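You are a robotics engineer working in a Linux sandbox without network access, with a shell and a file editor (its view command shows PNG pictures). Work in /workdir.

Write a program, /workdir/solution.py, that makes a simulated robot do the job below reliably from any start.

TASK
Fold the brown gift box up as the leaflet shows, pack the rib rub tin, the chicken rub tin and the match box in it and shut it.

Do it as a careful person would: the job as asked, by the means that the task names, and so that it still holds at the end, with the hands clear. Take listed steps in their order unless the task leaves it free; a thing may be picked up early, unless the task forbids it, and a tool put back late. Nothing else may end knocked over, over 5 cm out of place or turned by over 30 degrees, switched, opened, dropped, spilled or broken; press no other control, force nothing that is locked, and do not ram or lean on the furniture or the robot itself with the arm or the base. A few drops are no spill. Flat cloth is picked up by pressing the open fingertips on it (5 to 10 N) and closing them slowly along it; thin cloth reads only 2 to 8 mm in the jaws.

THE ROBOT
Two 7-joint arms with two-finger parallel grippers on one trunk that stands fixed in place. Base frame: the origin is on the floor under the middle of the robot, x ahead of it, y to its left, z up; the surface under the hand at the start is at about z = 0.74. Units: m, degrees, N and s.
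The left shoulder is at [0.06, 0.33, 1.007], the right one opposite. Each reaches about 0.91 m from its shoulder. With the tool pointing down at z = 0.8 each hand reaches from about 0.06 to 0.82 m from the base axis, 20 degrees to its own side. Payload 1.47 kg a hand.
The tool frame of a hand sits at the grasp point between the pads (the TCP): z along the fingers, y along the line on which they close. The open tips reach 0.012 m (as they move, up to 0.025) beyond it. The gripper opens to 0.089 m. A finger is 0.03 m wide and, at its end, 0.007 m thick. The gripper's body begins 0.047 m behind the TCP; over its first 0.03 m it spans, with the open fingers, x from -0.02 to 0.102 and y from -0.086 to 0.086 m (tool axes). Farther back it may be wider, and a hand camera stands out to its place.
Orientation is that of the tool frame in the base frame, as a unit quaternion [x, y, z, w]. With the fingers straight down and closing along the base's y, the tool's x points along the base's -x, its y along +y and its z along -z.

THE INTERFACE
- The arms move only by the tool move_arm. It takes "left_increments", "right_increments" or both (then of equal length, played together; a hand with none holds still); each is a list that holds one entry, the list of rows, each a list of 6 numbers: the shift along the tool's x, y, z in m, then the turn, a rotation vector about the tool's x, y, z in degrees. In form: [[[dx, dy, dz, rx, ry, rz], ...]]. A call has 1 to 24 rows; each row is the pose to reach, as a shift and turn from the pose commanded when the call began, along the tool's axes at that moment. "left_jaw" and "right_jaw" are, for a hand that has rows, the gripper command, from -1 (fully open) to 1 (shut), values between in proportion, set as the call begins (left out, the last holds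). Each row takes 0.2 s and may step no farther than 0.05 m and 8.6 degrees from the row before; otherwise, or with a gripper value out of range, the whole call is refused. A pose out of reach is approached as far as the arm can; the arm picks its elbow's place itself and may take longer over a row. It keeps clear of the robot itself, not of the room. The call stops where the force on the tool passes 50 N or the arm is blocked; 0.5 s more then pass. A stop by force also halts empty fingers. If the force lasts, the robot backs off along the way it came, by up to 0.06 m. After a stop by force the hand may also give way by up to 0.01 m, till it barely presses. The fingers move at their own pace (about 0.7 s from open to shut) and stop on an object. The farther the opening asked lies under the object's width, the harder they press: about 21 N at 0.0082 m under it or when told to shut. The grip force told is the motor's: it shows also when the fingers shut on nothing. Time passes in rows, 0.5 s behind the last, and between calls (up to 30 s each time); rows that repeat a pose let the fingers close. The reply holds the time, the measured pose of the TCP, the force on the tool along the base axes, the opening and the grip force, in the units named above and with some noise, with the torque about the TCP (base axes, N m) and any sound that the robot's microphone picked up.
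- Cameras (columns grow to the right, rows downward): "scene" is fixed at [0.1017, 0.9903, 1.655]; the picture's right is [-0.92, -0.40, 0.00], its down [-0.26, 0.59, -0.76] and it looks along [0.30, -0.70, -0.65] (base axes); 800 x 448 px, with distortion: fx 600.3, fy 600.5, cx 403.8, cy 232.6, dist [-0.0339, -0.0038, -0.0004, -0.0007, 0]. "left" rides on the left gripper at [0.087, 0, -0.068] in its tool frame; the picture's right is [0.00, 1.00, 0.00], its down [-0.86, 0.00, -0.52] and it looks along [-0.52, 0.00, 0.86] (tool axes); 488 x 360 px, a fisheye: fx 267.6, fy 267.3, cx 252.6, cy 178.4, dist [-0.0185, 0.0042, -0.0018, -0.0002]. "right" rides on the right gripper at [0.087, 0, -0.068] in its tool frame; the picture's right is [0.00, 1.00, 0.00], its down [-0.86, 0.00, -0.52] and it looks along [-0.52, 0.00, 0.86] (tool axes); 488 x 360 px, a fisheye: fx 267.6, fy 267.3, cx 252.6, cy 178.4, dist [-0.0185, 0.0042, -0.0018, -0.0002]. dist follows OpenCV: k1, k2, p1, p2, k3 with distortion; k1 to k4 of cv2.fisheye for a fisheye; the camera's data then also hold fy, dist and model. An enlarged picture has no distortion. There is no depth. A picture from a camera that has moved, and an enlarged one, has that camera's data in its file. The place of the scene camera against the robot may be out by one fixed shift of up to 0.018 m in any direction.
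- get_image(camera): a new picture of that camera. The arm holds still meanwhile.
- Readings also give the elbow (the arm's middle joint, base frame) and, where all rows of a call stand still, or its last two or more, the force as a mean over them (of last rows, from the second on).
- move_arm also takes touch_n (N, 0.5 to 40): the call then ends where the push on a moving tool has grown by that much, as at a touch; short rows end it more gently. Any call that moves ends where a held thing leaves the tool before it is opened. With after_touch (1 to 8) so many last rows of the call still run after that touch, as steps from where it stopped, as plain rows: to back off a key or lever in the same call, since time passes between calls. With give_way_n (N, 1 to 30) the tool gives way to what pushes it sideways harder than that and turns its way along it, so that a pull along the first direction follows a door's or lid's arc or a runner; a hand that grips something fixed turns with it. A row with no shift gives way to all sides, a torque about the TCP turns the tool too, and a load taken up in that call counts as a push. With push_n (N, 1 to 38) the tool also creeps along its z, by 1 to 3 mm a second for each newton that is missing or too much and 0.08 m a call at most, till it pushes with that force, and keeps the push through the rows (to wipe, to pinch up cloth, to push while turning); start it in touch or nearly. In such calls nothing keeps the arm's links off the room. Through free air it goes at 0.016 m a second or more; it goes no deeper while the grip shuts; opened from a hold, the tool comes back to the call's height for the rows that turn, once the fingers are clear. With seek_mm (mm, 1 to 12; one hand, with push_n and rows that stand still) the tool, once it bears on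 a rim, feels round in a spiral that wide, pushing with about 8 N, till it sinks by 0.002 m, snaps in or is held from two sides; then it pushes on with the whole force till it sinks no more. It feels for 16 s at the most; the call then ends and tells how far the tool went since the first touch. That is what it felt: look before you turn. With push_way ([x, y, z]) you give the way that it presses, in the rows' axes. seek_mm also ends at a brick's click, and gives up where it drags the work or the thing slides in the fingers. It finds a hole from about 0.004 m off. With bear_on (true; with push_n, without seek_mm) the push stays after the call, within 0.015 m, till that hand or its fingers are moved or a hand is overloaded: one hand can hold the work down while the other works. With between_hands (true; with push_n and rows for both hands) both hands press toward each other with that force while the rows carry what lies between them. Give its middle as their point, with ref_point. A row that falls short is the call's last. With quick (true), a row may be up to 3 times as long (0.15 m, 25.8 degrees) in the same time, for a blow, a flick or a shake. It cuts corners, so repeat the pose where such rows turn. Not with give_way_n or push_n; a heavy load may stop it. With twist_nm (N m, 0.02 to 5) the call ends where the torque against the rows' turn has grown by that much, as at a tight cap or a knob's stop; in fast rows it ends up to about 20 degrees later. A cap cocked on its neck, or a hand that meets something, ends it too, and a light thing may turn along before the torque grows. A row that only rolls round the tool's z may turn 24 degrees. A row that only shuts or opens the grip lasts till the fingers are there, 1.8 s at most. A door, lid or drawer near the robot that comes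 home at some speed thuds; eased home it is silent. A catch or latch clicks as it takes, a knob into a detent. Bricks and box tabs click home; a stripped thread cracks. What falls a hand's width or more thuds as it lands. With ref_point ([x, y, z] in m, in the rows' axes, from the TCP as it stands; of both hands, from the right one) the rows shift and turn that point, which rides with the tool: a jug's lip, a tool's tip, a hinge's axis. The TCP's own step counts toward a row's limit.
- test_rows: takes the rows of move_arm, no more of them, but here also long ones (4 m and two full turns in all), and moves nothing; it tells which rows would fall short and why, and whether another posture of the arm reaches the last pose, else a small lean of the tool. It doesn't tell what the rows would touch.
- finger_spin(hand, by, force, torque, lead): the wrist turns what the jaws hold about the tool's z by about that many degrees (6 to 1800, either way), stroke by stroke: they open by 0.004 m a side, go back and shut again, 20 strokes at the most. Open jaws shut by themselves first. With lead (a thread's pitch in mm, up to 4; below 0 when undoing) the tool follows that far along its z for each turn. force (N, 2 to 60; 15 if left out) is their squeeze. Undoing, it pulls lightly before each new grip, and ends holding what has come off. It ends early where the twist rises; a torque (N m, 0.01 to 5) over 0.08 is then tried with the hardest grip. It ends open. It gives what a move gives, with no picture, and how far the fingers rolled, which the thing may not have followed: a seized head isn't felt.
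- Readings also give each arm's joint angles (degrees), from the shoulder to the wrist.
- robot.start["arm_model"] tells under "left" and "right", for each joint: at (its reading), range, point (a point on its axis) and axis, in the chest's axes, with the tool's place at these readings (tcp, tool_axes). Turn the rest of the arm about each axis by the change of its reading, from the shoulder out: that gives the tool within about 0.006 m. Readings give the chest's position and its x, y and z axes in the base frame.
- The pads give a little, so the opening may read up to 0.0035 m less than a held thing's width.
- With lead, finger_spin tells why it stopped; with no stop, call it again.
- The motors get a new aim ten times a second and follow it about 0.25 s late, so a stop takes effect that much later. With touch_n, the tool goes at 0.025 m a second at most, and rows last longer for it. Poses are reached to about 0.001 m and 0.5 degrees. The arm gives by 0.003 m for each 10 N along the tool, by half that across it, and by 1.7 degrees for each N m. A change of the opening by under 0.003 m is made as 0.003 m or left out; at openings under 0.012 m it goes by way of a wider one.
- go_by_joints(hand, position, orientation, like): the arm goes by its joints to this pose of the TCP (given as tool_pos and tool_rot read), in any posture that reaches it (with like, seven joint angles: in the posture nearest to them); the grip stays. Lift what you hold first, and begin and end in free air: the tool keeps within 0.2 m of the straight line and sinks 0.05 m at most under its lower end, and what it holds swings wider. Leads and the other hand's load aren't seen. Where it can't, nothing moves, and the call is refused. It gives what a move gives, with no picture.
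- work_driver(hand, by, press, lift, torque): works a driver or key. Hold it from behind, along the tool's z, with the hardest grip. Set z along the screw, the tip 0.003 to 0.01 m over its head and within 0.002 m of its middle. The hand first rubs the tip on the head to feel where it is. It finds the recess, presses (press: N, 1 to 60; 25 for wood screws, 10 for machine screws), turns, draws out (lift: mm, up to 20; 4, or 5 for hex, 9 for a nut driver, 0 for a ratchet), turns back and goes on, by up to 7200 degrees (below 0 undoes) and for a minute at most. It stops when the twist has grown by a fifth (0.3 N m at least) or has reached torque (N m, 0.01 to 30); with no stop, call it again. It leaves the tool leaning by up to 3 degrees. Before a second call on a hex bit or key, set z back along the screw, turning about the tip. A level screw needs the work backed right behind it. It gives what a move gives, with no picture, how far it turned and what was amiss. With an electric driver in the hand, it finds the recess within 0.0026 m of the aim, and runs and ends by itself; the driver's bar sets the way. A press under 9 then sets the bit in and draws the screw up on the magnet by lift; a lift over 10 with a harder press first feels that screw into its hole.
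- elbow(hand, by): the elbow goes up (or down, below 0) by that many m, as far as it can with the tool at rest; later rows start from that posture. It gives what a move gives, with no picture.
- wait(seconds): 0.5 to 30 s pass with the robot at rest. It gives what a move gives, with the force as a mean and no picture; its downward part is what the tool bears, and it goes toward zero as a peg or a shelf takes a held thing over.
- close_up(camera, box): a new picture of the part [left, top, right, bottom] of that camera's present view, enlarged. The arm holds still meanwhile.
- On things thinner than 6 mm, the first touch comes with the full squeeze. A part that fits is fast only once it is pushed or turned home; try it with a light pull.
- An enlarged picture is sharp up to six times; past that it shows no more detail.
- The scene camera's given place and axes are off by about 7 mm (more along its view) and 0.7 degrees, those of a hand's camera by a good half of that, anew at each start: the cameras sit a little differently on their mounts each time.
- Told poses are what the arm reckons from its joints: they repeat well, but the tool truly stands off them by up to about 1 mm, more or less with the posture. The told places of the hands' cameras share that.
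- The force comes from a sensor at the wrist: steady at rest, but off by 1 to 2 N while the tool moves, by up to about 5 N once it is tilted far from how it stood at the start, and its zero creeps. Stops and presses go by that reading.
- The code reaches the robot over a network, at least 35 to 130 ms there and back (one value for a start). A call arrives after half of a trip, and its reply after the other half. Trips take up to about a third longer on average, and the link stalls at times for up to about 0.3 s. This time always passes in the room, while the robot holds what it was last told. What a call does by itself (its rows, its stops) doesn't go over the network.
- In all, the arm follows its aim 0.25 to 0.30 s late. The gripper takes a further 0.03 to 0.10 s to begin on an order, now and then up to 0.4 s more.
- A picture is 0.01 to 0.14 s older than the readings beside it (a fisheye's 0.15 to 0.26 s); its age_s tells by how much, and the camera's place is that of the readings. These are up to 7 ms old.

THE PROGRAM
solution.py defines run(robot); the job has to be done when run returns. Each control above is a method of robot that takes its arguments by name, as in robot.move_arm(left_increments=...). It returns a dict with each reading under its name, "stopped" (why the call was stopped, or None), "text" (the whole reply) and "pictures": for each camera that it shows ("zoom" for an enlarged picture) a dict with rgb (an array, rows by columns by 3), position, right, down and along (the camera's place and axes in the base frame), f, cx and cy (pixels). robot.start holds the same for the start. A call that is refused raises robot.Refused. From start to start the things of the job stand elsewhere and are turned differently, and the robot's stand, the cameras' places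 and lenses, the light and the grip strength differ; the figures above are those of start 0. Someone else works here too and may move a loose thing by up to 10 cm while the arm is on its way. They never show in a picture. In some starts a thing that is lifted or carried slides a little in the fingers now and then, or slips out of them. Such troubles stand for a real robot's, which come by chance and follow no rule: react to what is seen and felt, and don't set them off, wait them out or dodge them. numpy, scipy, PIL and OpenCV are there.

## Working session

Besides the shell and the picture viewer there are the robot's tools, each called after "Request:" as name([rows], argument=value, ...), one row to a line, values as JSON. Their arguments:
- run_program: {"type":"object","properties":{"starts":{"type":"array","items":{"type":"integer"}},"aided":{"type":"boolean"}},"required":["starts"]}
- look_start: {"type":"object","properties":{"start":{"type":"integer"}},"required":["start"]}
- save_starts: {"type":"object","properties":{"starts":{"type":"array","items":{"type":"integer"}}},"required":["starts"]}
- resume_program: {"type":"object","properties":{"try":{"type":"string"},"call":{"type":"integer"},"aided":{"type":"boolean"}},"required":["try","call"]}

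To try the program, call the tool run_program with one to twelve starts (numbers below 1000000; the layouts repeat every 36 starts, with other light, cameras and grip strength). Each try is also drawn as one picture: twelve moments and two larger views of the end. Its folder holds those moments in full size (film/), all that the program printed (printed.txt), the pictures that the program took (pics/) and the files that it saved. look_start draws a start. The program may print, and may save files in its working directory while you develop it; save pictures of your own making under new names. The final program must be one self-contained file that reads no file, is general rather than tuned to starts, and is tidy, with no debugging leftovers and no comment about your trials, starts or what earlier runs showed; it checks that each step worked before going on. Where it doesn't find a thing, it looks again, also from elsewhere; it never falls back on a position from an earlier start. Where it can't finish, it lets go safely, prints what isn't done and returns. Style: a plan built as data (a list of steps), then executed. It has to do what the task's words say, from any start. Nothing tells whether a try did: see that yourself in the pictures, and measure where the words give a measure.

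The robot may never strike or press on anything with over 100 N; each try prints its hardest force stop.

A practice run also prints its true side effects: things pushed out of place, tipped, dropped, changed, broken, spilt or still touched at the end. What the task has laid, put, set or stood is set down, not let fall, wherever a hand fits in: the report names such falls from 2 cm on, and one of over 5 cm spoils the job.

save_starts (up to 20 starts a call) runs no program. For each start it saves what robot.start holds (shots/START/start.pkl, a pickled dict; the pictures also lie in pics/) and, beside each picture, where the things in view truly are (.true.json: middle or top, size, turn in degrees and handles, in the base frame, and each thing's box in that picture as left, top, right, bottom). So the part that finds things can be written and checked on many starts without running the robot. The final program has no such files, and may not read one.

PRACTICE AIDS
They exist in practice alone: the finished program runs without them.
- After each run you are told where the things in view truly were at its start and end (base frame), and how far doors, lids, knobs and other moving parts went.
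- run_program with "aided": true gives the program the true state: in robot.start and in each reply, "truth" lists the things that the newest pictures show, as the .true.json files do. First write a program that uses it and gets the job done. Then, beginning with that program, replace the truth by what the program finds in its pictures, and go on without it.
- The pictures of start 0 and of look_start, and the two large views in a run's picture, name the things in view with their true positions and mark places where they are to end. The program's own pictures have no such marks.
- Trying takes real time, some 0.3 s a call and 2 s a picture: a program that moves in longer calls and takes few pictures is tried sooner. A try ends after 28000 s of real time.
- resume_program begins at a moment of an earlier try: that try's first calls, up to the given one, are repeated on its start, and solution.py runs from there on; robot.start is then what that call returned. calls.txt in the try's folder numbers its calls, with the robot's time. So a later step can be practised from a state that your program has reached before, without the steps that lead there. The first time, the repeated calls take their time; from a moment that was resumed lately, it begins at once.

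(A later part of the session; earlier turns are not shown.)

Request:
run_program(starts=[260,261,262,263,264,265,266,267,268,269,270,271])

```text
start 260: the program ran to its end; ended at 572 s after 344 calls; force stops 0; side effects: none; picture: runs/077_start260/film.png
truly, at the start (base frame, m): brown gift box middle [0.473, -0.114, 0.741], turned -65.0 degrees; rib rub tin middle [0.348, -0.394, 0.748], turned -31.0 degrees; brown gift box inside top [0.477, -0.112, 0.743], turned -65.0 degrees; chicken rub tin middle [0.691, -0.348, 0.748], turned 67.0 degrees; match box middle [0.53, 0.337, 0.748], turned -137.0 degrees; brown gift box left back ear middle [0.507, 0.052, 0.741], turned to 0.0 degrees (shut 90.0, open 0.0); brown gift box left outer wall middle [0.411, 0.017, 0.741], turned to 0.0 degrees (shut 90.0, open 0.0); brown gift box left wall top middle [0.394, 0.053, 0.741], turned to 0.0 degrees (shut 90.0, open 0.0); brown gift box left inner wall middle [0.377, 0.089, 0.741], turned to 0.0 degrees (shut 90.0, open 0.0); brown gift box back wall middle [0.567, -0.069, 0.741], turned to -0.0 degrees (shut 90.0, open 0.0); brown gift box left lid wing middle [0.605, 0.087, 0.741], turned to 0.0 degrees (shut 90.0, open 0.0); brown gift box left front ear middle [0.324, -0.036, 0.741], turned to -0.0 degrees (shut 90.0, open 0.0); brown gift box right front ear middle [0.44, -0.279, 0.741], turned to -0.0 degrees (shut 90.0, open 0.0); brown gift box right wall top middle [0.553, -0.281, 0.741], turned to 0.0 degrees (shut 90.0, open 0.0); brown gift box right inner wall middle [0.57, -0.316, 0.741], turned to 0.0 degrees (shut 90.0, open 0.0); brown gift box right outer wall middle [0.536, -0.245, 0.741], turned to -0.0 degrees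 (shut 90.0, open 0.0)
truly, at the end (base frame, m): brown gift box right wall top middle [0.479, -0.106, 0.815], turned to 86.9 degrees (shut 90.0, open 0.0); brown gift box left wall top middle [0.479, 0.105, 0.815], turned to 88.3 degrees (shut 90.0, open 0.0); brown gift box right outer wall middle [0.48, -0.109, 0.778], turned to 89.6 degrees (shut 90.0, open 0.0); brown gift box left outer wall middle [0.479, 0.108, 0.778], turned to 89.6 degrees (shut 90.0, open 0.0); brown gift box right lid wing middle [0.48, -0.098, 0.785], turned to 89.2 degrees (shut 90.0, open 0.0); brown gift box right inner wall middle [0.479, -0.102, 0.779], turned to 92.5 degrees (shut 90.0, open 0.0); brown gift box left inner wall middle [0.479, 0.101, 0.779], turned to 91.1 degrees (shut 90.0, open 0.0); brown gift box front wall middle [0.412, 0.0, 0.778], turned to 89.3 degrees (shut 90.0, open 0.0); brown gift box lid middle [0.48, 0.0, 0.813], turned to 90.3 degrees (shut 90.0, open 0.0)
truly, parts that move: brown gift box left back ear turns from 90 (shut) to 0 (open) degrees: 0 at the start, -4.7 to 165.1 on the way, 89.6 at the end; brown gift box left outer wall turns from 90 (shut) to 0 (open) degrees: 0 at the start, 0 to 90.3 on the way, 89.6 at the end; brown gift box left wall top turns from 90 (shut) to 0 (open) degrees: 0 at the start, 0 to 99.6 on the way, 88.3 at the end; brown gift box left inner wall turns from 90 (shut) to 0 (open) degrees: 0 at the start, 0 to 108.8 on the way, 91.1 at the end; brown gift box back wall turns from 90 (shut) to 0 (open) degrees: -0 at the start, -0 to 91.1 on the way, 91 at the end; brown gift box left lid wing turns from 90 (shut) to 0 (open) degrees: 0 at the start, -0.6 to 165.2 on the way, 89.2 at the end; brown gift box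 left front ear turns from 90 (shut) to 0 (open) degrees: -0 at the start, -1 to 172 on the way, 89.6 at the end; brown gift box right front ear turns from 90 (shut) to 0 (open) degrees: -0 at the start, -1 to 172 on the way, 89.6 at the end
The box is folded, packed and shut.

start 261: the program ran to its end; ended at 570 s after 345 calls; force stops 0; side effects: none; picture: runs/077_start261/film.png
truly, at the start (base frame, m): brown gift box middle [0.38, -0.03, 0.741], turned -84.0 degrees; rib rub tin middle [0.429, -0.397, 0.748], turned -113.0 degrees; brown gift box inside top [0.383, -0.029, 0.743], turned -84.0 degrees; chicken rub tin middle [0.624, -0.298, 0.748], turned 91.0 degrees; match box middle [0.488, 0.281, 0.748], turned 158.0 degrees; brown gift box left outer wall middle [0.365, 0.114, 0.741], turned to 0.0 degrees (shut 90.0, open 0.0); brown gift box left wall top middle [0.361, 0.154, 0.741], turned to 0.0 degrees (shut 90.0, open 0.0); brown gift box right inner wall middle [0.402, -0.253, 0.741], turned to 0.0 degrees (shut 90.0, open 0.0); brown gift box left back ear middle [0.467, 0.115, 0.741], turned to 0.0 degrees (shut 90.0, open 0.0); brown gift box left inner wall middle [0.357, 0.193, 0.741], turned to 0.0 degrees (shut 90.0, open 0.0); brown gift box left front ear middle [0.265, 0.095, 0.741], turned to -0.0 degrees (shut 90.0, open 0.0); brown gift box right wall top middle [0.398, -0.214, 0.741], turned to 0.0 degrees (shut 90.0, open 0.0); brown gift box back wall middle [0.482, -0.02, 0.741], turned to -0.0 degrees (shut 90.0, open 0.0); brown gift box right outer wall middle [0.394, -0.174, 0.741], turned to -0.0 degrees (shut 90.0, open 0.0); brown gift box front wall middle [0.277, -0.04, 0.741], turned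 to 0.0 degrees (shut 90.0, open 0.0); brown gift box left lid wing middle [0.571, 0.114, 0.741], turned to 0.0 degrees (shut 90.0, open 0.0)
truly, at the end (base frame, m): brown gift box right wall top middle [0.473, -0.104, 0.815], turned to 87.8 degrees (shut 90.0, open 0.0); brown gift box left wall top middle [0.474, 0.106, 0.815], turned to 88.1 degrees (shut 90.0, open 0.0); brown gift box right lid wing middle [0.473, -0.096, 0.786], turned to 89.2 degrees (shut 90.0, open 0.0); brown gift box right outer wall middle [0.473, -0.108, 0.778], turned to 89.6 degrees (shut 90.0, open 0.0); brown gift box left lid wing middle [0.474, 0.098, 0.786], turned to 89.2 degrees (shut 90.0, open 0.0); brown gift box left outer wall middle [0.474, 0.109, 0.778], turned to 89.6 degrees (shut 90.0, open 0.0); brown gift box right inner wall middle [0.473, -0.1, 0.779], turned to 91.6 degrees (shut 90.0, open 0.0); brown gift box left inner wall middle [0.474, 0.102, 0.779], turned to 91.3 degrees (shut 90.0, open 0.0); brown gift box front wall middle [0.407, 0.001, 0.778], turned to 89.3 degrees (shut 90.0, open 0.0); brown gift box lid middle [0.474, 0.001, 0.814], turned to 89.8 degrees (shut 90.0, open 0.0); brown gift box back wall middle [0.54, 0.001, 0.778], turned to 91.0 degrees (shut 90.0, open 0.0)
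truly, parts that move: brown gift box left outer wall turns from 90 (shut) to 0 (open) degrees: 0 at the start, 0 to 90.3 on the way, 89.6 at the end; brown gift box left wall top turns from 90 (shut) to 0 (open) degrees: 0 at the start, 0 to 99.4 on the way, 88.1 at the end; brown gift box right inner wall turns from 90 (shut) to 0 (open) degrees: 0 at the start, 0 to 108.8 on the way, 91.6 at the end; brown gift box left back ear turns from 90 (shut) to 0 (open) degrees: 0 at the start, -4.5 to 164.7 on the way, 89.6 at the end; brown gift box left inner wall turns from 90 (shut) to 0 (open) degrees: 0 at the start, 0 to 109 on the way, 91.3 at the end; brown gift box left front ear turns from 90 (shut) to 0 (open) degrees: -0 at the start, -1 to 172 on the way, 89.6 at the end; brown gift box right wall top turns from 90 (shut) to 0 (open) degrees: 0 at the start, 0 to 99.3 on the way, 87.8 at the end; brown gift box back wall turns from 90 (shut) to 0 (open) degrees: -0 at the start, -0 to 91.1 on the way, 91 at the end
The box is folded, packed and shut.

start 262: the program ran to its end; ended at 677 s after 388 calls; force stops 0; side effects: none; picture: runs/077_start262/film.png
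truly, at the start (base frame, m): brown gift box middle [0.587, -0.16, 0.741], turned -21.0 degrees; rib rub tin middle [0.502, -0.477, 0.748], turned 155.0 degrees; brown gift box inside top [0.589, -0.156, 0.743], turned -21.0 degrees; chicken rub tin middle [0.769, -0.372, 0.748], turned 4.0 degrees; match box middle [0.463, 0.185, 0.748], turned -96.0 degrees; brown gift box left lid wing middle [0.543, 0.076, 0.741], turned to 0.0 degrees (shut 90.0, open 0.0); brown gift box left back ear middle [0.497, -0.017, 0.741], turned to 0.0 degrees (shut 90.0, open 0.0); brown gift box left wall top middle [0.414, -0.095, 0.741], turned to 0.0 degrees (shut 90.0, open 0.0); brown gift box left inner wall middle [0.378, -0.081, 0.741], turned to 0.0 degrees (shut 90.0, open 0.0); brown gift box left outer wall middle [0.452, -0.109, 0.741], turned to -0.0 degrees (shut 90.0, open 0.0); brown gift box left front ear middle [0.425, -0.208, 0.741], turned to -0.0 degrees (shut 90.0, open 0.0); brown gift box lid middle [0.659, 0.032, 0.741], turned to 0.0 degrees (shut 90.0, open 0.0); brown gift box back wall middle [0.624, -0.063, 0.741], turned to -0.0 degrees (shut 90.0, open 0.0); brown gift box front wall middle [0.551, -0.256, 0.741], turned to 0.0 degrees (shut 90.0, open 0.0); brown gift box tuck flap middle [0.694, 0.123, 0.741], turned to -0.0 degrees (shut 90.0, open 0.0); brown gift box right front ear middle [0.678, -0.303, 0.741], turned to -0.0 degrees (shut 90.0, open 0.0)
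truly, at the end (base frame, m): brown gift box right wall top middle [0.477, -0.106, 0.815], turned to 87.4 degrees (shut 90.0, open 0.0); brown gift box left wall top middle [0.479, 0.105, 0.815], turned to 87.2 degrees (shut 90.0, open 0.0); brown gift box right lid wing middle [0.477, -0.098, 0.786], turned to 89.2 degrees (shut 90.0, open 0.0); brown gift box right outer wall middle [0.477, -0.109, 0.778], turned to 89.6 degrees (shut 90.0, open 0.0); brown gift box left lid wing middle [0.479, 0.097, 0.786], turned to 89.2 degrees (shut 90.0, open 0.0); brown gift box left outer wall middle [0.479, 0.108, 0.778], turned to 89.6 degrees (shut 90.0, open 0.0); brown gift box right inner wall middle [0.477, -0.102, 0.779], turned to 92.0 degrees (shut 90.0, open 0.0); brown gift box tuck flap middle [0.414, 0.0, 0.78], turned to 90.1 degrees (shut 90.0, open 0.0); brown gift box front wall middle [0.411, 0.0, 0.778], turned to 89.3 degrees (shut 90.0, open 0.0); brown gift box lid middle [0.478, 0.0, 0.814], turned to 89.6 degrees (shut 90.0, open 0.0)
truly, parts that move: brown gift box left lid wing turns from 90 (shut) to 0 (open) degrees: 0 at the start, -0.3 to 163.7 on the way, 89.2 at the end; brown gift box left back ear turns from 90 (shut) to 0 (open) degrees: 0 at the start, -5 to 163.2 on the way, 89.6 at the end; brown gift box left wall top turns from 90 (shut) to 0 (open) degrees: 0 at the start, 0 to 99.6 on the way, 87.2 at the end; brown gift box left inner wall turns from 90 (shut) to 0 (open) degrees: 0 at the start, 0 to 108.7 on the way, 92.2 at the end; brown gift box left outer wall turns from 90 (shut) to 0 (open) degrees: -0 at the start, -0 to 90.3 on the way, 89.6 at the end; brown gift box left front ear turns from 90 (shut) to 0 (open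) degrees: -0 at the start, -1 to 172 on the way, 89.6 at the end; brown gift box lid turns from 90 (shut) to 0 (open) degrees: 0 at the start, -5.9 to 89.6 on the way, 89.6 at the end; brown gift box back wall turns from 90 (shut) to 0 (open) degrees: -0 at the start, -0 to 91.1 on the way, 91 at the end
Could not pack the chicken rub tin: the right hand lost its hold.
The box is folded, packed and shut.

start 263: the program ran to its end; ended at 548 s after 326 calls; force stops 0; side effects: none; picture: runs/077_start263/film.png
truly, at the start (base frame, m): brown gift box middle [0.418, 0.133, 0.741], turned -92.0 degrees; rib rub tin middle [0.473, -0.32, 0.748], turned 98.0 degrees; brown gift box inside top [0.422, 0.133, 0.743], turned -92.0 degrees; chicken rub tin middle [0.534, -0.201, 0.748], turned -108.0 degrees; match box middle [0.537, 0.452, 0.748], turned -146.0 degrees; brown gift box left back ear middle [0.523, 0.265, 0.741], turned to 0.0 degrees (shut 90.0, open 0.0); brown gift box left outer wall middle [0.422, 0.278, 0.741], turned to 0.0 degrees (shut 90.0, open 0.0); brown gift box back wall middle [0.521, 0.13, 0.741], turned to -0.0 degrees (shut 90.0, open 0.0); brown gift box left wall top middle [0.423, 0.318, 0.741], turned to 0.0 degrees (shut 90.0, open 0.0); brown gift box left lid wing middle [0.626, 0.252, 0.741], turned to 0.0 degrees (shut 90.0, open 0.0); brown gift box left inner wall middle [0.424, 0.357, 0.741], turned to 0.0 degrees (shut 90.0, open 0.0); brown gift box lid middle [0.622, 0.127, 0.741], turned to -0.0 degrees (shut 90.0, open 0.0); brown gift box left front ear middle [0.32, 0.271, 0.741], turned to -0.0 degrees (shut 90.0, open 0.0); brown gift box front wall middle [0.315, 0.136, 0.741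], turned to 0.0 degrees (shut 90.0, open 0.0); brown gift box right inner wall middle [0.411, -0.091, 0.741], turned to 0.0 degrees (shut 90.0, open 0.0); brown gift box right wall top middle [0.412, -0.052, 0.741], turned to 0.0 degrees (shut 90.0, open 0.0)
truly, at the end (base frame, m): brown gift box left wall top middle [0.479, 0.106, 0.815], turned to 86.7 degrees (shut 90.0, open 0.0); brown gift box right wall top middle [0.479, -0.105, 0.815], turned to 86.7 degrees (shut 90.0, open 0.0); brown gift box left lid wing middle [0.479, 0.098, 0.786], turned to 89.2 degrees (shut 90.0, open 0.0); brown gift box left outer wall middle [0.479, 0.109, 0.778], turned to 89.6 degrees (shut 90.0, open 0.0); brown gift box right lid wing middle [0.479, -0.097, 0.786], turned to 89.2 degrees (shut 90.0, open 0.0); brown gift box right outer wall middle [0.479, -0.108, 0.778], turned to 89.6 degrees (shut 90.0, open 0.0); brown gift box left inner wall middle [0.479, 0.102, 0.779], turned to 92.7 degrees (shut 90.0, open 0.0); brown gift box right inner wall middle [0.479, -0.101, 0.779], turned to 92.8 degrees (shut 90.0, open 0.0); brown gift box front wall middle [0.412, 0.001, 0.778], turned to 89.3 degrees (shut 90.0, open 0.0); brown gift box lid middle [0.479, 0.001, 0.814], turned to 89.8 degrees (shut 90.0, open 0.0); brown gift box back wall middle [0.545, 0.001, 0.778], turned to 91.0 degrees (shut 90.0, open 0.0)
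truly, parts that move: brown gift box left back ear turns from 90 (shut) to 0 (open) degrees: 0 at the start, -6.6 to 162.8 on the way, 89.6 at the end; brown gift box left outer wall turns from 90 (shut) to 0 (open) degrees: 0 at the start, 0 to 90.3 on the way, 89.6 at the end; brown gift box back wall turns from 90 (shut) to 0 (open) degrees: -0 at the start, -0 to 91.1 on the way, 91 at the end; brown gift box left wall top turns from 90 (shut) to 0 (open) degrees: 0 at the start, 0 to 99.6 on the way, 86.7 at the end; brown gift box left lid wing turns from 90 (shut) to 0 (open) degrees: 0 at the start, -0.6 to 168.8 on the way, 89.2 at the end; brown gift box left inner wall turns from 90 (shut) to 0 (open) degrees: 0 at the start, 0 to 109.7 on the way, 92.7 at the end; brown gift box lid turns from 90 (shut) to 0 (open) degrees: -0 at the start, -6.9 to 89.8 on the way, 89.8 at the end; brown gift box left front ear turns from 90 (shut) to 0 (open) degrees: -0 at the start, -1 to 172 on the way, 89.6 at the end
The box is folded, packed and shut.

start 264: the program ran to its end; ended at 583 s after 355 calls; force stops 0; side effects: none; picture: runs/077_start264/film.png
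truly, at the start (base frame, m): brown gift box middle [0.487, -0.042, 0.741], turned -94.0 degrees; rib rub tin middle [0.479, -0.463, 0.748], turned 100.0 degrees; brown gift box inside top [0.491, -0.043, 0.743], turned -94.0 degrees; chicken rub tin middle [0.592, -0.363, 0.748], turned 80.0 degrees; match box middle [0.486, 0.392, 0.748], turned 79.0 degrees; brown gift box right inner wall middle [0.47, -0.266, 0.741], turned to 0.0 degrees (shut 90.0, open 0.0); brown gift box right wall top middle [0.473, -0.227, 0.741], turned to 0.0 degrees (shut 90.0, open 0.0); brown gift box right outer wall middle [0.476, -0.187, 0.741], turned to -0.0 degrees (shut 90.0, open 0.0); brown gift box right back ear middle [0.578, -0.185, 0.741], turned to 0.0 degrees (shut 90.0, open 0.0); brown gift box right front ear middle [0.375, -0.169, 0.741], turned to -0.0 degrees (shut 90.0, open 0.0); brown gift box left front ear middle [0.396, 0.1, 0.741], turned to -0.0 degrees (shut 90.0, open 0.0); brown gift box front wall middle [0.384, -0.034, 0.741], turned to 0.0 degrees (shut 90.0, open 0.0); brown gift box right lid wing middle [0.682, -0.183, 0.741], turned to 0.0 degrees (shut 90.0, open 0.0); brown gift box left outer wall middle [0.498, 0.102, 0.741], turned to 0.0 degrees (shut 90.0, open 0.0); brown gift box left wall top middle [0.501, 0.142, 0.741], turned to 0.0 degrees (shut 90.0, open 0.0); brown gift box left inner wall middle [0.504, 0.181, 0.741], turned to 0.0 degrees (shut 90.0, open 0.0)
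truly, at the end (base frame, m): brown gift box left wall top middle [0.478, 0.106, 0.815], turned to 86.9 degrees (shut 90.0, open 0.0); brown gift box right wall top middle [0.478, -0.105, 0.815], turned to 86.6 degrees (shut 90.0, open 0.0); brown gift box left lid wing middle [0.478, 0.098, 0.786], turned to 89.2 degrees (shut 90.0, open 0.0); brown gift box right lid wing middle [0.478, -0.097, 0.786], turned to 89.2 degrees (shut 90.0, open 0.0); brown gift box left outer wall middle [0.478, 0.109, 0.778], turned to 89.6 degrees (shut 90.0, open 0.0); brown gift box right outer wall middle [0.478, -0.108, 0.778], turned to 89.6 degrees (shut 90.0, open 0.0); brown gift box left inner wall middle [0.478, 0.102, 0.779], turned to 92.5 degrees (shut 90.0, open 0.0); brown gift box right inner wall middle [0.478, -0.101, 0.779], turned to 92.8 degrees (shut 90.0, open 0.0); brown gift box tuck flap middle [0.414, 0.001, 0.78], turned to 90.2 degrees (shut 90.0, open 0.0); brown gift box front wall middle [0.411, 0.001, 0.778], turned to 89.3 degrees (shut 90.0, open 0.0); brown gift box lid middle [0.478, 0.001, 0.814], turned to 89.5 degrees (shut 90.0, open 0.0)
truly, parts that move: brown gift box right inner wall turns from 90 (shut) to 0 (open) degrees: 0 at the start, 0 to 109.2 on the way, 92.8 at the end; brown gift box right wall top turns from 90 (shut) to 0 (open) degrees: 0 at the start, 0 to 99.8 on the way, 86.6 at the end; brown gift box right outer wall turns from 90 (shut) to 0 (open) degrees: -0 at the start, -0 to 90.3 on the way, 89.6 at the end; brown gift box right back ear turns from 90 (shut) to 0 (open) degrees: 0 at the start, -1.1 to 170.7 on the way, 89.6 at the end; brown gift box right front ear turns from 90 (shut) to 0 (open) degrees: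 -0 at the start, -1 to 172 on the way, 89.6 at the end; brown gift box left front ear turns from 90 (shut) to 0 (open) degrees: -0 at the start, -1 to 172 on the way, 89.6 at the end; brown gift box front wall turns from 90 (shut) to 0 (open) degrees: 0 at the start, 0 to 91.5 on the way, 89.3 at the end; brown gift box right lid wing turns from 90 (shut) to 0 (open) degrees: 0 at the start, 0 to 168.2 on the way, 89.2 at the end
Could not bring the blank to the table's edge: a finger came down on the match box.
The box is folded, packed and shut.

start 265: the program ran to its end; ended at 571 s after 345 calls; force stops 0; side effects: none; picture: runs/077_start265/film.png
truly, at the start (base frame, m): brown gift box middle [0.467, 0.087, 0.741], turned -120.0 degrees; rib rub tin middle [0.434, -0.283, 0.748], turned 102.0 degrees; brown gift box inside top [0.471, 0.085, 0.743], turned -120.0 degrees; chicken rub tin middle [0.584, -0.312, 0.748], turned 118.0 degrees; match box middle [0.556, 0.461, 0.748], turned 143.0 degrees; brown gift box right inner wall middle [0.356, -0.107, 0.741], turned to 0.0 degrees (shut 90.0, open 0.0); brown gift box right back ear middle [0.488, -0.081, 0.741], turned to 0.0 degrees (shut 90.0, open 0.0); brown gift box right wall top middle [0.375, -0.073, 0.741], turned to 0.0 degrees (shut 90.0, open 0.0); brown gift box right outer wall middle [0.395, -0.039, 0.741], turned to 0.0 degrees (shut 90.0, open 0.0); brown gift box right lid wing middle [0.583, -0.123, 0.741], turned to 0.0 degrees (shut 90.0, open 0.0); brown gift box front wall middle [0.378, 0.138, 0.741], turned to 0.0 degrees (shut 90.0, open 0.0); brown gift box right front ear middle [0.312, 0.02, 0.741], turned to -0.0 degrees (shut 90.0,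 open 0.0); brown gift box back wall middle [0.557, 0.036, 0.741], turned to -0.0 degrees (shut 90.0, open 0.0); brown gift box lid middle [0.645, -0.015, 0.741], turned to 0.0 degrees (shut 90.0, open 0.0); brown gift box left front ear middle [0.446, 0.255, 0.741], turned to -0.0 degrees (shut 90.0, open 0.0); brown gift box left outer wall middle [0.539, 0.213, 0.741], turned to 0.0 degrees (shut 90.0, open 0.0)
truly, at the end (base frame, m): brown gift box right wall top middle [0.479, -0.106, 0.815], turned to 88.1 degrees (shut 90.0, open 0.0); brown gift box left wall top middle [0.479, 0.105, 0.815], turned to 87.6 degrees (shut 90.0, open 0.0); brown gift box right outer wall middle [0.479, -0.109, 0.778], turned to 89.6 degrees (shut 90.0, open 0.0); brown gift box right lid wing middle [0.48, -0.098, 0.786], turned to 89.2 degrees (shut 90.0, open 0.0); brown gift box left outer wall middle [0.479, 0.108, 0.778], turned to 89.6 degrees (shut 90.0, open 0.0); brown gift box left lid wing middle [0.479, 0.097, 0.786], turned to 89.2 degrees (shut 90.0, open 0.0); brown gift box right inner wall middle [0.479, -0.102, 0.779], turned to 91.3 degrees (shut 90.0, open 0.0); brown gift box left inner wall middle [0.479, 0.101, 0.779], turned to 91.8 degrees (shut 90.0, open 0.0); brown gift box tuck flap middle [0.415, 0.0, 0.779], turned to 89.7 degrees (shut 90.0, open 0.0); brown gift box front wall middle [0.412, 0.0, 0.778], turned to 89.3 degrees (shut 90.0, open 0.0); brown gift box lid middle [0.48, 0.0, 0.813], turned to 90.0 degrees (shut 90.0, open 0.0); brown gift box back wall middle [0.545, 0.0, 0.778], turned to 91.0 degrees (shut 90.0, open 0.0)
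truly, parts that move: brown gift box right inner wall turns from 90 (shut) to 0 (open) degrees: 0 at the start, 0 to 108.9 on the way, 91.3 at the end; brown gift box right back ear turns from 90 (shut) to 0 (open) degrees: 0 at the start, -1.1 to 170.6 on the way, 89.6 at the end; brown gift box right wall top turns from 90 (shut) to 0 (open) degrees: 0 at the start, 0 to 99 on the way, 88.1 at the end; brown gift box right outer wall turns from 90 (shut) to 0 (open) degrees: 0 at the start, 0 to 90.3 on the way, 89.6 at the end; brown gift box right lid wing turns from 90 (shut) to 0 (open) degrees: 0 at the start, 0 to 169.7 on the way, 89.2 at the end; brown gift box front wall turns from 90 (shut) to 0 (open) degrees: 0 at the start, 0 to 91.3 on the way, 89.3 at the end; brown gift box right front ear turns from 90 (shut) to 0 (open) degrees: -0 at the start, -1 to 172 on the way, 89.6 at the end; brown gift box back wall turns from 90 (shut) to 0 (open) degrees: -0 at the start, -0 to 91.1 on the way, 91 at the end
The box is folded, packed and shut.

start 266: the program ran to its end; ended at 553 s after 338 calls; force stops 0; side effects: none; picture: runs/077_start266/film.png
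truly, at the start (base frame, m): brown gift box middle [0.463, 0.106, 0.741], turned -99.0 degrees; rib rub tin middle [0.361, -0.317, 0.748], turned 57.0 degrees; brown gift box inside top [0.467, 0.106, 0.743], turned -99.0 degrees; chicken rub tin middle [0.37, -0.195, 0.748], turned -33.0 degrees; match box middle [0.481, 0.466, 0.748], turned 59.0 degrees; brown gift box right inner wall middle [0.428, -0.115, 0.741], turned to 0.0 degrees (shut 90.0, open 0.0); brown gift box right wall top middle [0.434, -0.076, 0.741], turned to 0.0 degrees (shut 90.0, open 0.0); brown gift box right outer wall middle [0.44, -0.037, 0.741], turned to -0.0 degrees (shut 90.0, open 0.0); brown gift box right front ear middle [0.342, -0.011, 0.741], turned to -0.0 degrees (shut 90.0, open 0.0); brown gift box left front ear middle [0.385, 0.256, 0.741], turned to -0.0 degrees (shut 90.0, open 0.0); brown gift box left outer wall middle [0.487, 0.249, 0.741], turned to 0.0 degrees (shut 90.0, open 0.0); brown gift box front wall middle [0.362, 0.123, 0.741], turned to 0.0 degrees (shut 90.0, open 0.0); brown gift box left wall top middle [0.493, 0.289, 0.741], turned to 0.0 degrees (shut 90.0, open 0.0); brown gift box right back ear middle [0.542, -0.043, 0.741], turned to 0.0 degrees (shut 90.0, open 0.0); brown gift box left inner wall middle [0.499, 0.328, 0.741], turned to 0.0 degrees (shut 90.0, open 0.0); brown gift box left back ear middle [0.585, 0.223, 0.741], turned to 0.0 degrees (shut 90.0, open 0.0)
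truly, at the end (base frame, m): brown gift box right wall top middle [0.478, -0.106, 0.815], turned to 86.6 degrees (shut 90.0, open 0.0); brown gift box left wall top middle [0.478, 0.105, 0.815], turned to 87.1 degrees (shut 90.0, open 0.0); brown gift box right outer wall middle [0.478, -0.109, 0.778], turned to 89.6 degrees (shut 90.0, open 0.0); brown gift box right lid wing middle [0.478, -0.098, 0.786], turned to 89.2 degrees (shut 90.0, open 0.0); brown gift box left outer wall middle [0.478, 0.108, 0.778], turned to 89.6 degrees (shut 90.0, open 0.0); brown gift box left lid wing middle [0.478, 0.097, 0.786], turned to 89.2 degrees (shut 90.0, open 0.0); brown gift box right inner wall middle [0.478, -0.102, 0.779], turned to 92.9 degrees (shut 90.0, open 0.0); brown gift box left inner wall middle [0.478, 0.101, 0.779], turned to 92.3 degrees (shut 90.0, open 0.0); brown gift box front wall middle [0.411, 0.0, 0.778], turned to 89.3 degrees (shut 90.0, open 0.0); brown gift box lid middle [0.478, 0.0, 0.813], turned to 89.9 degrees (shut 90.0, open 0.0); brown gift box back wall middle [0.544, 0.0, 0.778], turned to 91.0 degrees (shut 90.0, open 0.0)
truly, parts that move: brown gift box right inner wall turns from 90 (shut) to 0 (open) degrees: 0 at the start, 0 to 109.8 on the way, 92.9 at the end; brown gift box right wall top turns from 90 (shut) to 0 (open) degrees: 0 at the start, 0 to 99.6 on the way, 86.6 at the end; brown gift box right outer wall turns from 90 (shut) to 0 (open) degrees: -0 at the start, -0.6 to 90.3 on the way, 89.6 at the end; brown gift box right front ear turns from 90 (shut) to 0 (open) degrees: -0 at the start, -1 to 172 on the way, 89.6 at the end; brown gift box left front ear turns from 90 (shut) to 0 (open) degrees: -0 at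 the start, -1 to 172 on the way, 89.6 at the end; brown gift box left outer wall turns from 90 (shut) to 0 (open) degrees: 0 at the start, 0 to 90.3 on the way, 89.6 at the end; brown gift box front wall turns from 90 (shut) to 0 (open) degrees: 0 at the start, 0 to 91.3 on the way, 89.3 at the end; brown gift box left wall top turns from 90 (shut) to 0 (open) degrees: 0 at the start, 0 to 99.6 on the way, 87.1 at the end
Could not bring the blank to the table's edge: the right hand did not get hold of the chicken rub tin.
The box is folded, packed and shut.

start 267: the program ran to its end; ended at 622 s after 356 calls; force stops 0; side effects: none; picture: runs/077_start267/film.png
truly, at the start (base frame, m): brown gift box middle [0.505, 0.045, 0.741], turned -58.0 degrees; rib rub tin middle [0.494, -0.285, 0.748], turned 120.0 degrees; brown gift box inside top [0.509, 0.047, 0.743], turned -58.0 degrees; chicken rub tin middle [0.824, -0.176, 0.748], turned 63.0 degrees; match box middle [0.474, 0.388, 0.748], turned -152.0 degrees; brown gift box left outer wall middle [0.429, 0.168, 0.741], turned to 0.0 degrees (shut 90.0, open 0.0); brown gift box left wall top middle [0.408, 0.202, 0.741], turned to 0.0 degrees (shut 90.0, open 0.0); brown gift box left inner wall middle [0.387, 0.236, 0.741], turned to 0.0 degrees (shut 90.0, open 0.0); brown gift box left back ear middle [0.52, 0.214, 0.741], turned to 0.0 degrees (shut 90.0, open 0.0); brown gift box left front ear middle [0.348, 0.106, 0.741], turned to -0.0 degrees (shut 90.0, open 0.0); brown gift box right inner wall middle [0.624, -0.145, 0.741], turned to 0.0 degrees (shut 90.0, open 0.0); brown gift box right wall top middle [0.603, -0.112, 0.741], turned to 0.0 degrees (shut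 90.0, open 0.0); brown gift box right front ear middle [0.49, -0.123, 0.741], turned to -0.0 degrees (shut 90.0, open 0.0); brown gift box back wall middle [0.593, 0.1, 0.741], turned to -0.0 degrees (shut 90.0, open 0.0); brown gift box front wall middle [0.418, -0.009, 0.741], turned to 0.0 degrees (shut 90.0, open 0.0); brown gift box right outer wall middle [0.582, -0.078, 0.741], turned to -0.0 degrees (shut 90.0, open 0.0)
truly, at the end (base frame, m): brown gift box left wall top middle [0.475, 0.107, 0.815], turned to 87.9 degrees (shut 90.0, open 0.0); brown gift box right wall top middle [0.474, -0.103, 0.815], turned to 88.9 degrees (shut 90.0, open 0.0); brown gift box left lid wing middle [0.475, 0.099, 0.786], turned to 89.2 degrees (shut 90.0, open 0.0); brown gift box left outer wall middle [0.475, 0.11, 0.778], turned to 89.6 degrees (shut 90.0, open 0.0); brown gift box right outer wall middle [0.474, -0.107, 0.778], turned to 89.6 degrees (shut 90.0, open 0.0); brown gift box right lid wing middle [0.474, -0.096, 0.786], turned to 89.2 degrees (shut 90.0, open 0.0); brown gift box left inner wall middle [0.475, 0.103, 0.779], turned to 91.5 degrees (shut 90.0, open 0.0); brown gift box right inner wall middle [0.474, -0.1, 0.779], turned to 90.6 degrees (shut 90.0, open 0.0); brown gift box front wall middle [0.407, 0.002, 0.778], turned to 89.3 degrees (shut 90.0, open 0.0); brown gift box lid middle [0.475, 0.002, 0.814], turned to 89.9 degrees (shut 90.0, open 0.0); brown gift box back wall middle [0.54, 0.001, 0.778], turned to 91.0 degrees (shut 90.0, open 0.0)
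truly, parts that move: brown gift box left outer wall turns from 90 (shut) to 0 (open) degrees: 0 at the start, 0 to 90.3 on the way, 89.6 at the end; brown gift box left wall top turns from 90 (shut) to 0 (open) degrees: 0 at the start, 0 to 99.6 on the way, 87.9 at the end; brown gift box left inner wall turns from 90 (shut) to 0 (open) degrees: 0 at the start, 0 to 109.1 on the way, 91.5 at the end; brown gift box left back ear turns from 90 (shut) to 0 (open) degrees: 0 at the start, -3.8 to 163.7 on the way, 89.6 at the end; brown gift box left front ear turns from 90 (shut) to 0 (open) degrees: -0 at the start, -1 to 172 on the way, 89.6 at the end; brown gift box right inner wall turns from 90 (shut) to 0 (open) degrees: 0 at the start, 0 to 109 on the way, 90.6 at the end; brown gift box right wall top turns from 90 (shut) to 0 (open) degrees: 0 at the start, 0 to 99.6 on the way, 88.9 at the end; brown gift box right front ear turns from 90 (shut) to 0 (open) degrees: -0 at the start, -1 to 172 on the way, 89.6 at the end
The box is folded, packed and shut.

start 268: the program ran to its end; ended at 659 s after 391 calls; force stops 0; side effects: none; picture: runs/077_start268/film.png
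truly, at the start (base frame, m): brown gift box middle [0.553, 0.165, 0.741], turned -140.0 degrees; rib rub tin middle [0.526, -0.279, 0.748], turned 72.0 degrees; brown gift box inside top [0.555, 0.162, 0.743], turned -140.0 degrees; chicken rub tin middle [0.47, -0.149, 0.748], turned -178.0 degrees; match box middle [0.446, 0.414, 0.748], turned -86.0 degrees; brown gift box right back ear middle [0.515, 0.0, 0.741], turned to 0.0 degrees (shut 90.0, open 0.0); brown gift box right lid wing middle [0.589, -0.072, 0.741], turned to 0.0 degrees (shut 90.0, open 0.0); brown gift box right inner wall middle [0.381, 0.021, 0.741], turned to 0.0 degrees (shut 90.0, open 0.0); brown gift box right wall top middle [0.411, 0.046, 0.741], turned to 0.0 degrees (shut 90.0, open 0.0); brown gift box right outer wall middle [0.442, 0.072, 0.741], turned to 0.0 degrees (shut 90.0, open 0.0); brown gift box lid middle [0.684, 0.008, 0.741], turned to 0.0 degrees (shut 90.0, open 0.0); brown gift box back wall middle [0.619, 0.086, 0.741], turned to -0.0 degrees (shut 90.0, open 0.0); brown gift box right front ear middle [0.384, 0.156, 0.741], turned to -0.0 degrees (shut 90.0, open 0.0); brown gift box front wall middle [0.487, 0.244, 0.741], turned to 0.0 degrees (shut 90.0, open 0.0); brown gift box tuck flap middle [0.747, -0.067, 0.741], turned to -0.0 degrees (shut 90.0, open 0.0); brown gift box left front ear middle [0.591, 0.33, 0.741], turned to -0.0 degrees (shut 90.0, open 0.0)
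truly, at the end (base frame, m): brown gift box left wall top middle [0.476, 0.105, 0.815], turned to 87.6 degrees (shut 90.0, open 0.0); brown gift box right wall top middle [0.477, -0.105, 0.815], turned to 88.7 degrees (shut 90.0, open 0.0); brown gift box left outer wall middle [0.476, 0.108, 0.778], turned to 89.6 degrees (shut 90.0, open 0.0); brown gift box left lid wing middle [0.476, 0.097, 0.786], turned to 89.2 degrees (shut 90.0, open 0.0); brown gift box right outer wall middle [0.477, -0.109, 0.778], turned to 89.6 degrees (shut 90.0, open 0.0); brown gift box right lid wing middle [0.477, -0.098, 0.786], turned to 89.2 degrees (shut 90.0, open 0.0); brown gift box left inner wall middle [0.476, 0.101, 0.779], turned to 91.8 degrees (shut 90.0, open 0.0); brown gift box right inner wall middle [0.477, -0.102, 0.779], turned to 90.8 degrees (shut 90.0, open 0.0); brown gift box tuck flap middle [0.413, 0.0, 0.779], turned to 89.7 degrees (shut 90.0, open 0.0); brown gift box front wall middle [0.41, -0.001, 0.778], turned to 89.3 degrees (shut 90.0, open 0.0); brown gift box lid middle [0.477, 0.0, 0.813], turned to 90.0 degrees (shut 90.0, open 0.0); brown gift box back wall middle [0.543, 0.0, 0.778], turned to 90.9 degrees (shut 90.0, open 0.0)
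truly, parts that move: brown gift box right back ear turns from 90 (shut) to 0 (open) degrees: 0 at the start, -0.9 to 170.8 on the way, 89.6 at the end; brown gift box right lid wing turns from 90 (shut) to 0 (open) degrees: 0 at the start, 0 to 169.5 on the way, 89.2 at the end; brown gift box right inner wall turns from 90 (shut) to 0 (open) degrees: 0 at the start, 0 to 109.1 on the way, 90.8 at the end; brown gift box right wall top turns from 90 (shut) to 0 (open) degrees: 0 at the start, 0 to 99.8 on the way, 88.7 at the end; brown gift box right outer wall turns from 90 (shut) to 0 (open) degrees: 0 at the start, 0 to 90.3 on the way, 89.6 at the end; brown gift box lid turns from 90 (shut) to 0 (open) degrees: 0 at the start, -6.3 to 90 on the way, 90 at the end; brown gift box back wall turns from 90 (shut) to 0 (open) degrees: -0 at the start, -0 to 91.1 on the way, 90.9 at the end; brown gift box right front ear turns from 90 (shut) to 0 (open) degrees: -0 at the start, -1 to 172 on the way, 89.6 at the end
Could not roll the right side wall in: the walls do not stand upright.
Could not pack the chicken rub tin: the right hand lost its hold.
The box is folded, packed and shut.

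start 269: the program ran to its end; ended at 544 s after 335 calls; force stops 0; side effects: none; picture: runs/077_start269/film.png
truly, at the start (base frame, m): brown gift box middle [0.43, 0.109, 0.741], turned -98.0 degrees; rib rub tin middle [0.622, -0.225, 0.748], turned 124.0 degrees; brown gift box inside top [0.434, 0.108, 0.743], turned -98.0 degrees; chicken rub tin middle [0.366, -0.256, 0.748], turned 42.0 degrees; match box middle [0.453, 0.474, 0.748], turned -131.0 degrees; brown gift box left outer wall middle [0.449, 0.252, 0.741], turned to 0.0 degrees (shut 90.0, open 0.0); brown gift box left wall top middle [0.454, 0.292, 0.741], turned to 0.0 degrees (shut 90.0, open 0.0); brown gift box left back ear middle [0.548, 0.229, 0.741], turned to 0.0 degrees (shut 90.0, open 0.0); brown gift box right inner wall middle [0.4, -0.114, 0.741], turned to 0.0 degrees (shut 90.0, open 0.0); brown gift box left inner wall middle [0.459, 0.331, 0.741], turned to 0.0 degrees (shut 90.0, open 0.0); brown gift box right wall top middle [0.405, -0.075, 0.741], turned to 0.0 degrees (shut 90.0, open 0.0); brown gift box left front ear middle [0.347, 0.256, 0.741], turned to -0.0 degrees (shut 90.0, open 0.0); brown gift box right outer wall middle [0.41, -0.035, 0.741], turned to -0.0 degrees (shut 90.0, open 0.0); brown gift box right back ear middle [0.513, -0.039, 0.741], turned to 0.0 degrees (shut 90.0, open 0.0); brown gift box back wall middle [0.532, 0.095, 0.741], turned to -0.0 degrees (shut 90.0, open 0.0); brown gift box left lid wing middle [0.65, 0.205, 0.741], turned to 0.0 degrees (shut 90.0, open 0.0)
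truly, at the end (base frame, m): brown gift box left wall top middle [0.478, 0.105, 0.815], turned to 88.0 degrees (shut 90.0, open 0.0); brown gift box right wall top middle [0.48, -0.105, 0.815], turned to 86.7 degrees (shut 90.0, open 0.0); brown gift box left outer wall middle [0.478, 0.109, 0.778], turned to 89.6 degrees (shut 90.0, open 0.0); brown gift box left lid wing middle [0.479, 0.098, 0.785], turned to 89.2 degrees (shut 90.0, open 0.0); brown gift box right outer wall middle [0.48, -0.108, 0.778], turned to 89.6 degrees (shut 90.0, open 0.0); brown gift box right lid wing middle [0.481, -0.097, 0.785], turned to 89.2 degrees (shut 90.0, open 0.0); brown gift box left inner wall middle [0.479, 0.102, 0.779], turned to 91.4 degrees (shut 90.0, open 0.0); brown gift box right inner wall middle [0.48, -0.101, 0.779], turned to 92.7 degrees (shut 90.0, open 0.0); brown gift box front wall middle [0.412, 0.0, 0.778], turned to 89.3 degrees (shut 90.0, open 0.0); brown gift box lid middle [0.48, 0.0, 0.813], turned to 90.5 degrees (shut 90.0, open 0.0)
truly, parts that move: brown gift box left outer wall turns from 90 (shut) to 0 (open) degrees: 0 at the start, 0 to 90.3 on the way, 89.6 at the end; brown gift box left wall top turns from 90 (shut) to 0 (open) degrees: 0 at the start, 0 to 99.6 on the way, 88 at the end; brown gift box left back ear turns from 90 (shut) to 0 (open) degrees: 0 at the start, -4.9 to 165.4 on the way, 89.6 at the end; brown gift box right inner wall turns from 90 (shut) to 0 (open) degrees: 0 at the start, 0 to 109.3 on the way, 92.7 at the end; brown gift box left inner wall turns from 90 (shut) to 0 (open) degrees: 0 at the start, 0 to 109 on the way, 91.4 at the end; brown gift box right wall top turns from 90 (shut) to 0 (open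) degrees: 0 at the start, 0 to 99.6 on the way, 86.7 at the end; brown gift box left front ear turns from 90 (shut) to 0 (open) degrees: -0 at the start, -1 to 172 on the way, 89.6 at the end; brown gift box right outer wall turns from 90 (shut) to 0 (open) degrees: -0 at the start, -0 to 90.3 on the way, 89.6 at the end
The box is folded, packed and shut.

start 270: the program ran to its end; ended at 742 s after 443 calls; force stops 0; side effects: none; picture: runs/077_start270/film.png
truly, at the start (base frame, m): brown gift box middle [0.654, -0.082, 0.741], turned 56.0 degrees; rib rub tin middle [0.54, -0.448, 0.748], turned -176.0 degrees; brown gift box inside top [0.65, -0.079, 0.743], turned 56.0 degrees; chicken rub tin middle [0.798, -0.337, 0.748], turned -154.0 degrees; match box middle [0.562, 0.278, 0.748], turned 104.0 degrees; brown gift box left inner wall middle [0.53, -0.268, 0.741], turned to 0.0 degrees (shut 90.0, open 0.0); brown gift box left wall top middle [0.551, -0.236, 0.741], turned to 0.0 degrees (shut 90.0, open 0.0); brown gift box left outer wall middle [0.573, -0.202, 0.741], turned to 0.0 degrees (shut 90.0, open 0.0); brown gift box left back ear middle [0.494, -0.138, 0.741], turned to 0.0 degrees (shut 90.0, open 0.0); brown gift box left front ear middle [0.664, -0.25, 0.741], turned to -0.0 degrees (shut 90.0, open 0.0); brown gift box tuck flap middle [0.402, 0.086, 0.741], turned to -0.0 degrees (shut 90.0, open 0.0); brown gift box lid middle [0.484, 0.032, 0.741], turned to 0.0 degrees (shut 90.0, open 0.0); brown gift box left lid wing middle [0.414, -0.072, 0.741], turned to 0.0 degrees (shut 90.0, open 0.0); brown gift box right lid wing middle [0.552, 0.136, 0.741], turned to 0.0 degrees (shut 90.0, open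 0.0); brown gift box back wall middle [0.568, -0.025, 0.741], turned to -0.0 degrees (shut 90.0, open 0.0); brown gift box front wall middle [0.739, -0.139, 0.741], turned to 0.0 degrees (shut 90.0, open 0.0)
truly, at the end (base frame, m): brown gift box left wall top middle [0.473, 0.105, 0.815], turned to 87.7 degrees (shut 90.0, open 0.0); brown gift box right wall top middle [0.474, -0.105, 0.815], turned to 88.1 degrees (shut 90.0, open 0.0); brown gift box left lid wing middle [0.473, 0.097, 0.786], turned to 89.2 degrees (shut 90.0, open 0.0); brown gift box left outer wall middle [0.473, 0.109, 0.778], turned to 89.6 degrees (shut 90.0, open 0.0); brown gift box right lid wing middle [0.474, -0.097, 0.786], turned to 89.2 degrees (shut 90.0, open 0.0); brown gift box right outer wall middle [0.474, -0.108, 0.778], turned to 89.6 degrees (shut 90.0, open 0.0); brown gift box left inner wall middle [0.473, 0.101, 0.779], turned to 91.8 degrees (shut 90.0, open 0.0); brown gift box tuck flap middle [0.41, 0.0, 0.78], turned to 90.0 degrees (shut 90.0, open 0.0); brown gift box front wall middle [0.407, 0.0, 0.778], turned to 89.3 degrees (shut 90.0, open 0.0); brown gift box lid middle [0.474, 0.0, 0.814], turned to 89.7 degrees (shut 90.0, open 0.0); brown gift box back wall middle [0.54, 0.0, 0.778], turned to 91.0 degrees (shut 90.0, open 0.0)
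truly, parts that move: brown gift box left inner wall turns from 90 (shut) to 0 (open) degrees: 0 at the start, 0 to 109.8 on the way, 91.8 at the end; brown gift box left wall top turns from 90 (shut) to 0 (open) degrees: 0 at the start, 0 to 99.1 on the way, 87.7 at the end; brown gift box left outer wall turns from 90 (shut) to 0 (open) degrees: 0 at the start, -0.1 to 90.3 on the way, 89.6 at the end; brown gift box left back ear turns from 90 (shut) to 0 (open) degrees: 0 at the start, -3.8 to 163.6 on the way, 89.6 at the end; brown gift box left front ear turns from 90 (shut) to 0 (open) degrees: -0 at the start, -1 to 172 on the way, 89.6 at the end; brown gift box tuck flap turns from 90 (shut) to 0 (open) degrees: -0 at the start, -1.3 to 108.1 on the way, 90 at the end; brown gift box lid turns from 90 (shut) to 0 (open) degrees: 0 at the start, -5.1 to 89.7 on the way, 89.7 at the end; brown gift box left lid wing turns from 90 (shut) to 0 (open) degrees: 0 at the start, -0.1 to 165.1 on the way, 89.2 at the end
Could not raise the front wall: the right hand did not get hold of the front wall.
Could not raise the front wall: the right arm finds no way.
The box is folded, packed and shut.

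start 271: the program ran to its end; ended at 827 s after 475 calls; force stops 0; side effects: none; picture: runs/077_start271/film.png
truly, at the start (base frame, m): brown gift box middle [0.669, -0.027, 0.741], turned 51.0 degrees; rib rub tin middle [0.474, -0.326, 0.748], turned 133.0 degrees; brown gift box inside top [0.666, -0.025, 0.743], turned 51.0 degrees; chicken rub tin middle [0.701, -0.397, 0.748], turned 96.0 degrees; match box middle [0.729, 0.322, 0.748], turned -70.0 degrees; brown gift box right lid wing middle [0.587, 0.198, 0.741], turned to 0.0 degrees (shut 90.0, open 0.0); brown gift box right back ear middle [0.675, 0.142, 0.741], turned to 0.0 degrees (shut 90.0, open 0.0); brown gift box lid middle [0.51, 0.101, 0.741], turned to -0.0 degrees (shut 90.0, open 0.0); brown gift box left inner wall middle [0.529, -0.202, 0.741], turned to 0.0 degrees (shut 90.0, open 0.0); brown gift box tuck flap middle [0.434, 0.162, 0.741], turned to -0.0 degrees (shut 90.0, open 0.0); brown gift box back wall middle [0.589, 0.037, 0.741], turned to -0.0 degrees (shut 90.0, open 0.0); brown gift box left wall top middle [0.553, -0.171, 0.741], turned to 0.0 degrees (shut 90.0, open 0.0); brown gift box left outer wall middle [0.578, -0.14, 0.741], turned to 0.0 degrees (shut 90.0, open 0.0); brown gift box left front ear middle [0.664, -0.196, 0.741], turned to -0.0 degrees (shut 90.0, open 0.0); brown gift box right outer wall middle [0.76, 0.085, 0.741], turned to 0.0 degrees (shut 90.0, open 0.0); brown gift box right wall top middle [0.785, 0.117, 0.741], turned to 0.0 degrees (shut 90.0, open 0.0)
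truly, at the end (base frame, m): brown gift box left wall top middle [0.497, 0.105, 0.815], turned to 86.7 degrees (shut 90.0, open 0.0); brown gift box right wall top middle [0.501, -0.106, 0.815], turned to 87.2 degrees (shut 90.0, open 0.0); brown gift box left outer wall middle [0.497, 0.108, 0.778], turned to 89.6 degrees (shut 90.0, open 0.0); brown gift box left lid wing middle [0.497, 0.097, 0.786], turned to 89.2 degrees (shut 90.0, open 0.0); brown gift box right lid wing middle [0.501, -0.098, 0.786], turned to 89.2 degrees (shut 90.0, open 0.0); brown gift box right outer wall middle [0.501, -0.109, 0.778], turned to 89.6 degrees (shut 90.0, open 0.0); brown gift box left inner wall middle [0.497, 0.101, 0.779], turned to 92.8 degrees (shut 90.0, open 0.0); brown gift box right inner wall middle [0.501, -0.102, 0.779], turned to 92.3 degrees (shut 90.0, open 0.0); brown gift box tuck flap middle [0.435, -0.002, 0.779], turned to 89.8 degrees (shut 90.0, open 0.0); brown gift box front wall middle [0.432, -0.002, 0.778], turned to 89.3 degrees (shut 90.0, open 0.0); brown gift box lid middle [0.5, -0.001, 0.813], turned to 89.9 degrees (shut 90.0, open 0.0); brown gift box back wall middle [0.565, 0.001, 0.778], turned to 91.0 degrees (shut 90.0, open 0.0)
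truly, parts that move: brown gift box right lid wing turns from 90 (shut) to 0 (open) degrees: 0 at the start, -1 to 165.5 on the way, 89.2 at the end; brown gift box right back ear turns from 90 (shut) to 0 (open) degrees: 0 at the start, -1.1 to 171.2 on the way, 89.6 at the end; brown gift box lid turns from 90 (shut) to 0 (open) degrees: -0 at the start, -5.2 to 89.9 on the way, 89.9 at the end; brown gift box left inner wall turns from 90 (shut) to 0 (open) degrees: 0 at the start, 0 to 108.7 on the way, 92.8 at the end; brown gift box tuck flap turns from 90 (shut) to 0 (open) degrees: -0 at the start, -0.1 to 108.3 on the way, 89.8 at the end; brown gift box back wall turns from 90 (shut) to 0 (open) degrees: -0 at the start, -0 to 91.1 on the way, 91 at the end; brown gift box left wall top turns from 90 (shut) to 0 (open) degrees: 0 at the start, 0 to 99.2 on the way, 86.7 at the end; brown gift box left outer wall turns from 90 (shut) to 0 (open) degrees: 0 at the start, 0 to 90.3 on the way, 89.6 at the end
Could not bring the blank to the table's edge: the left hand lost its hold.
Could not bring the blank to the table's edge: the left hand did not get hold of the match box.
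The box is folded, packed and shut.
```

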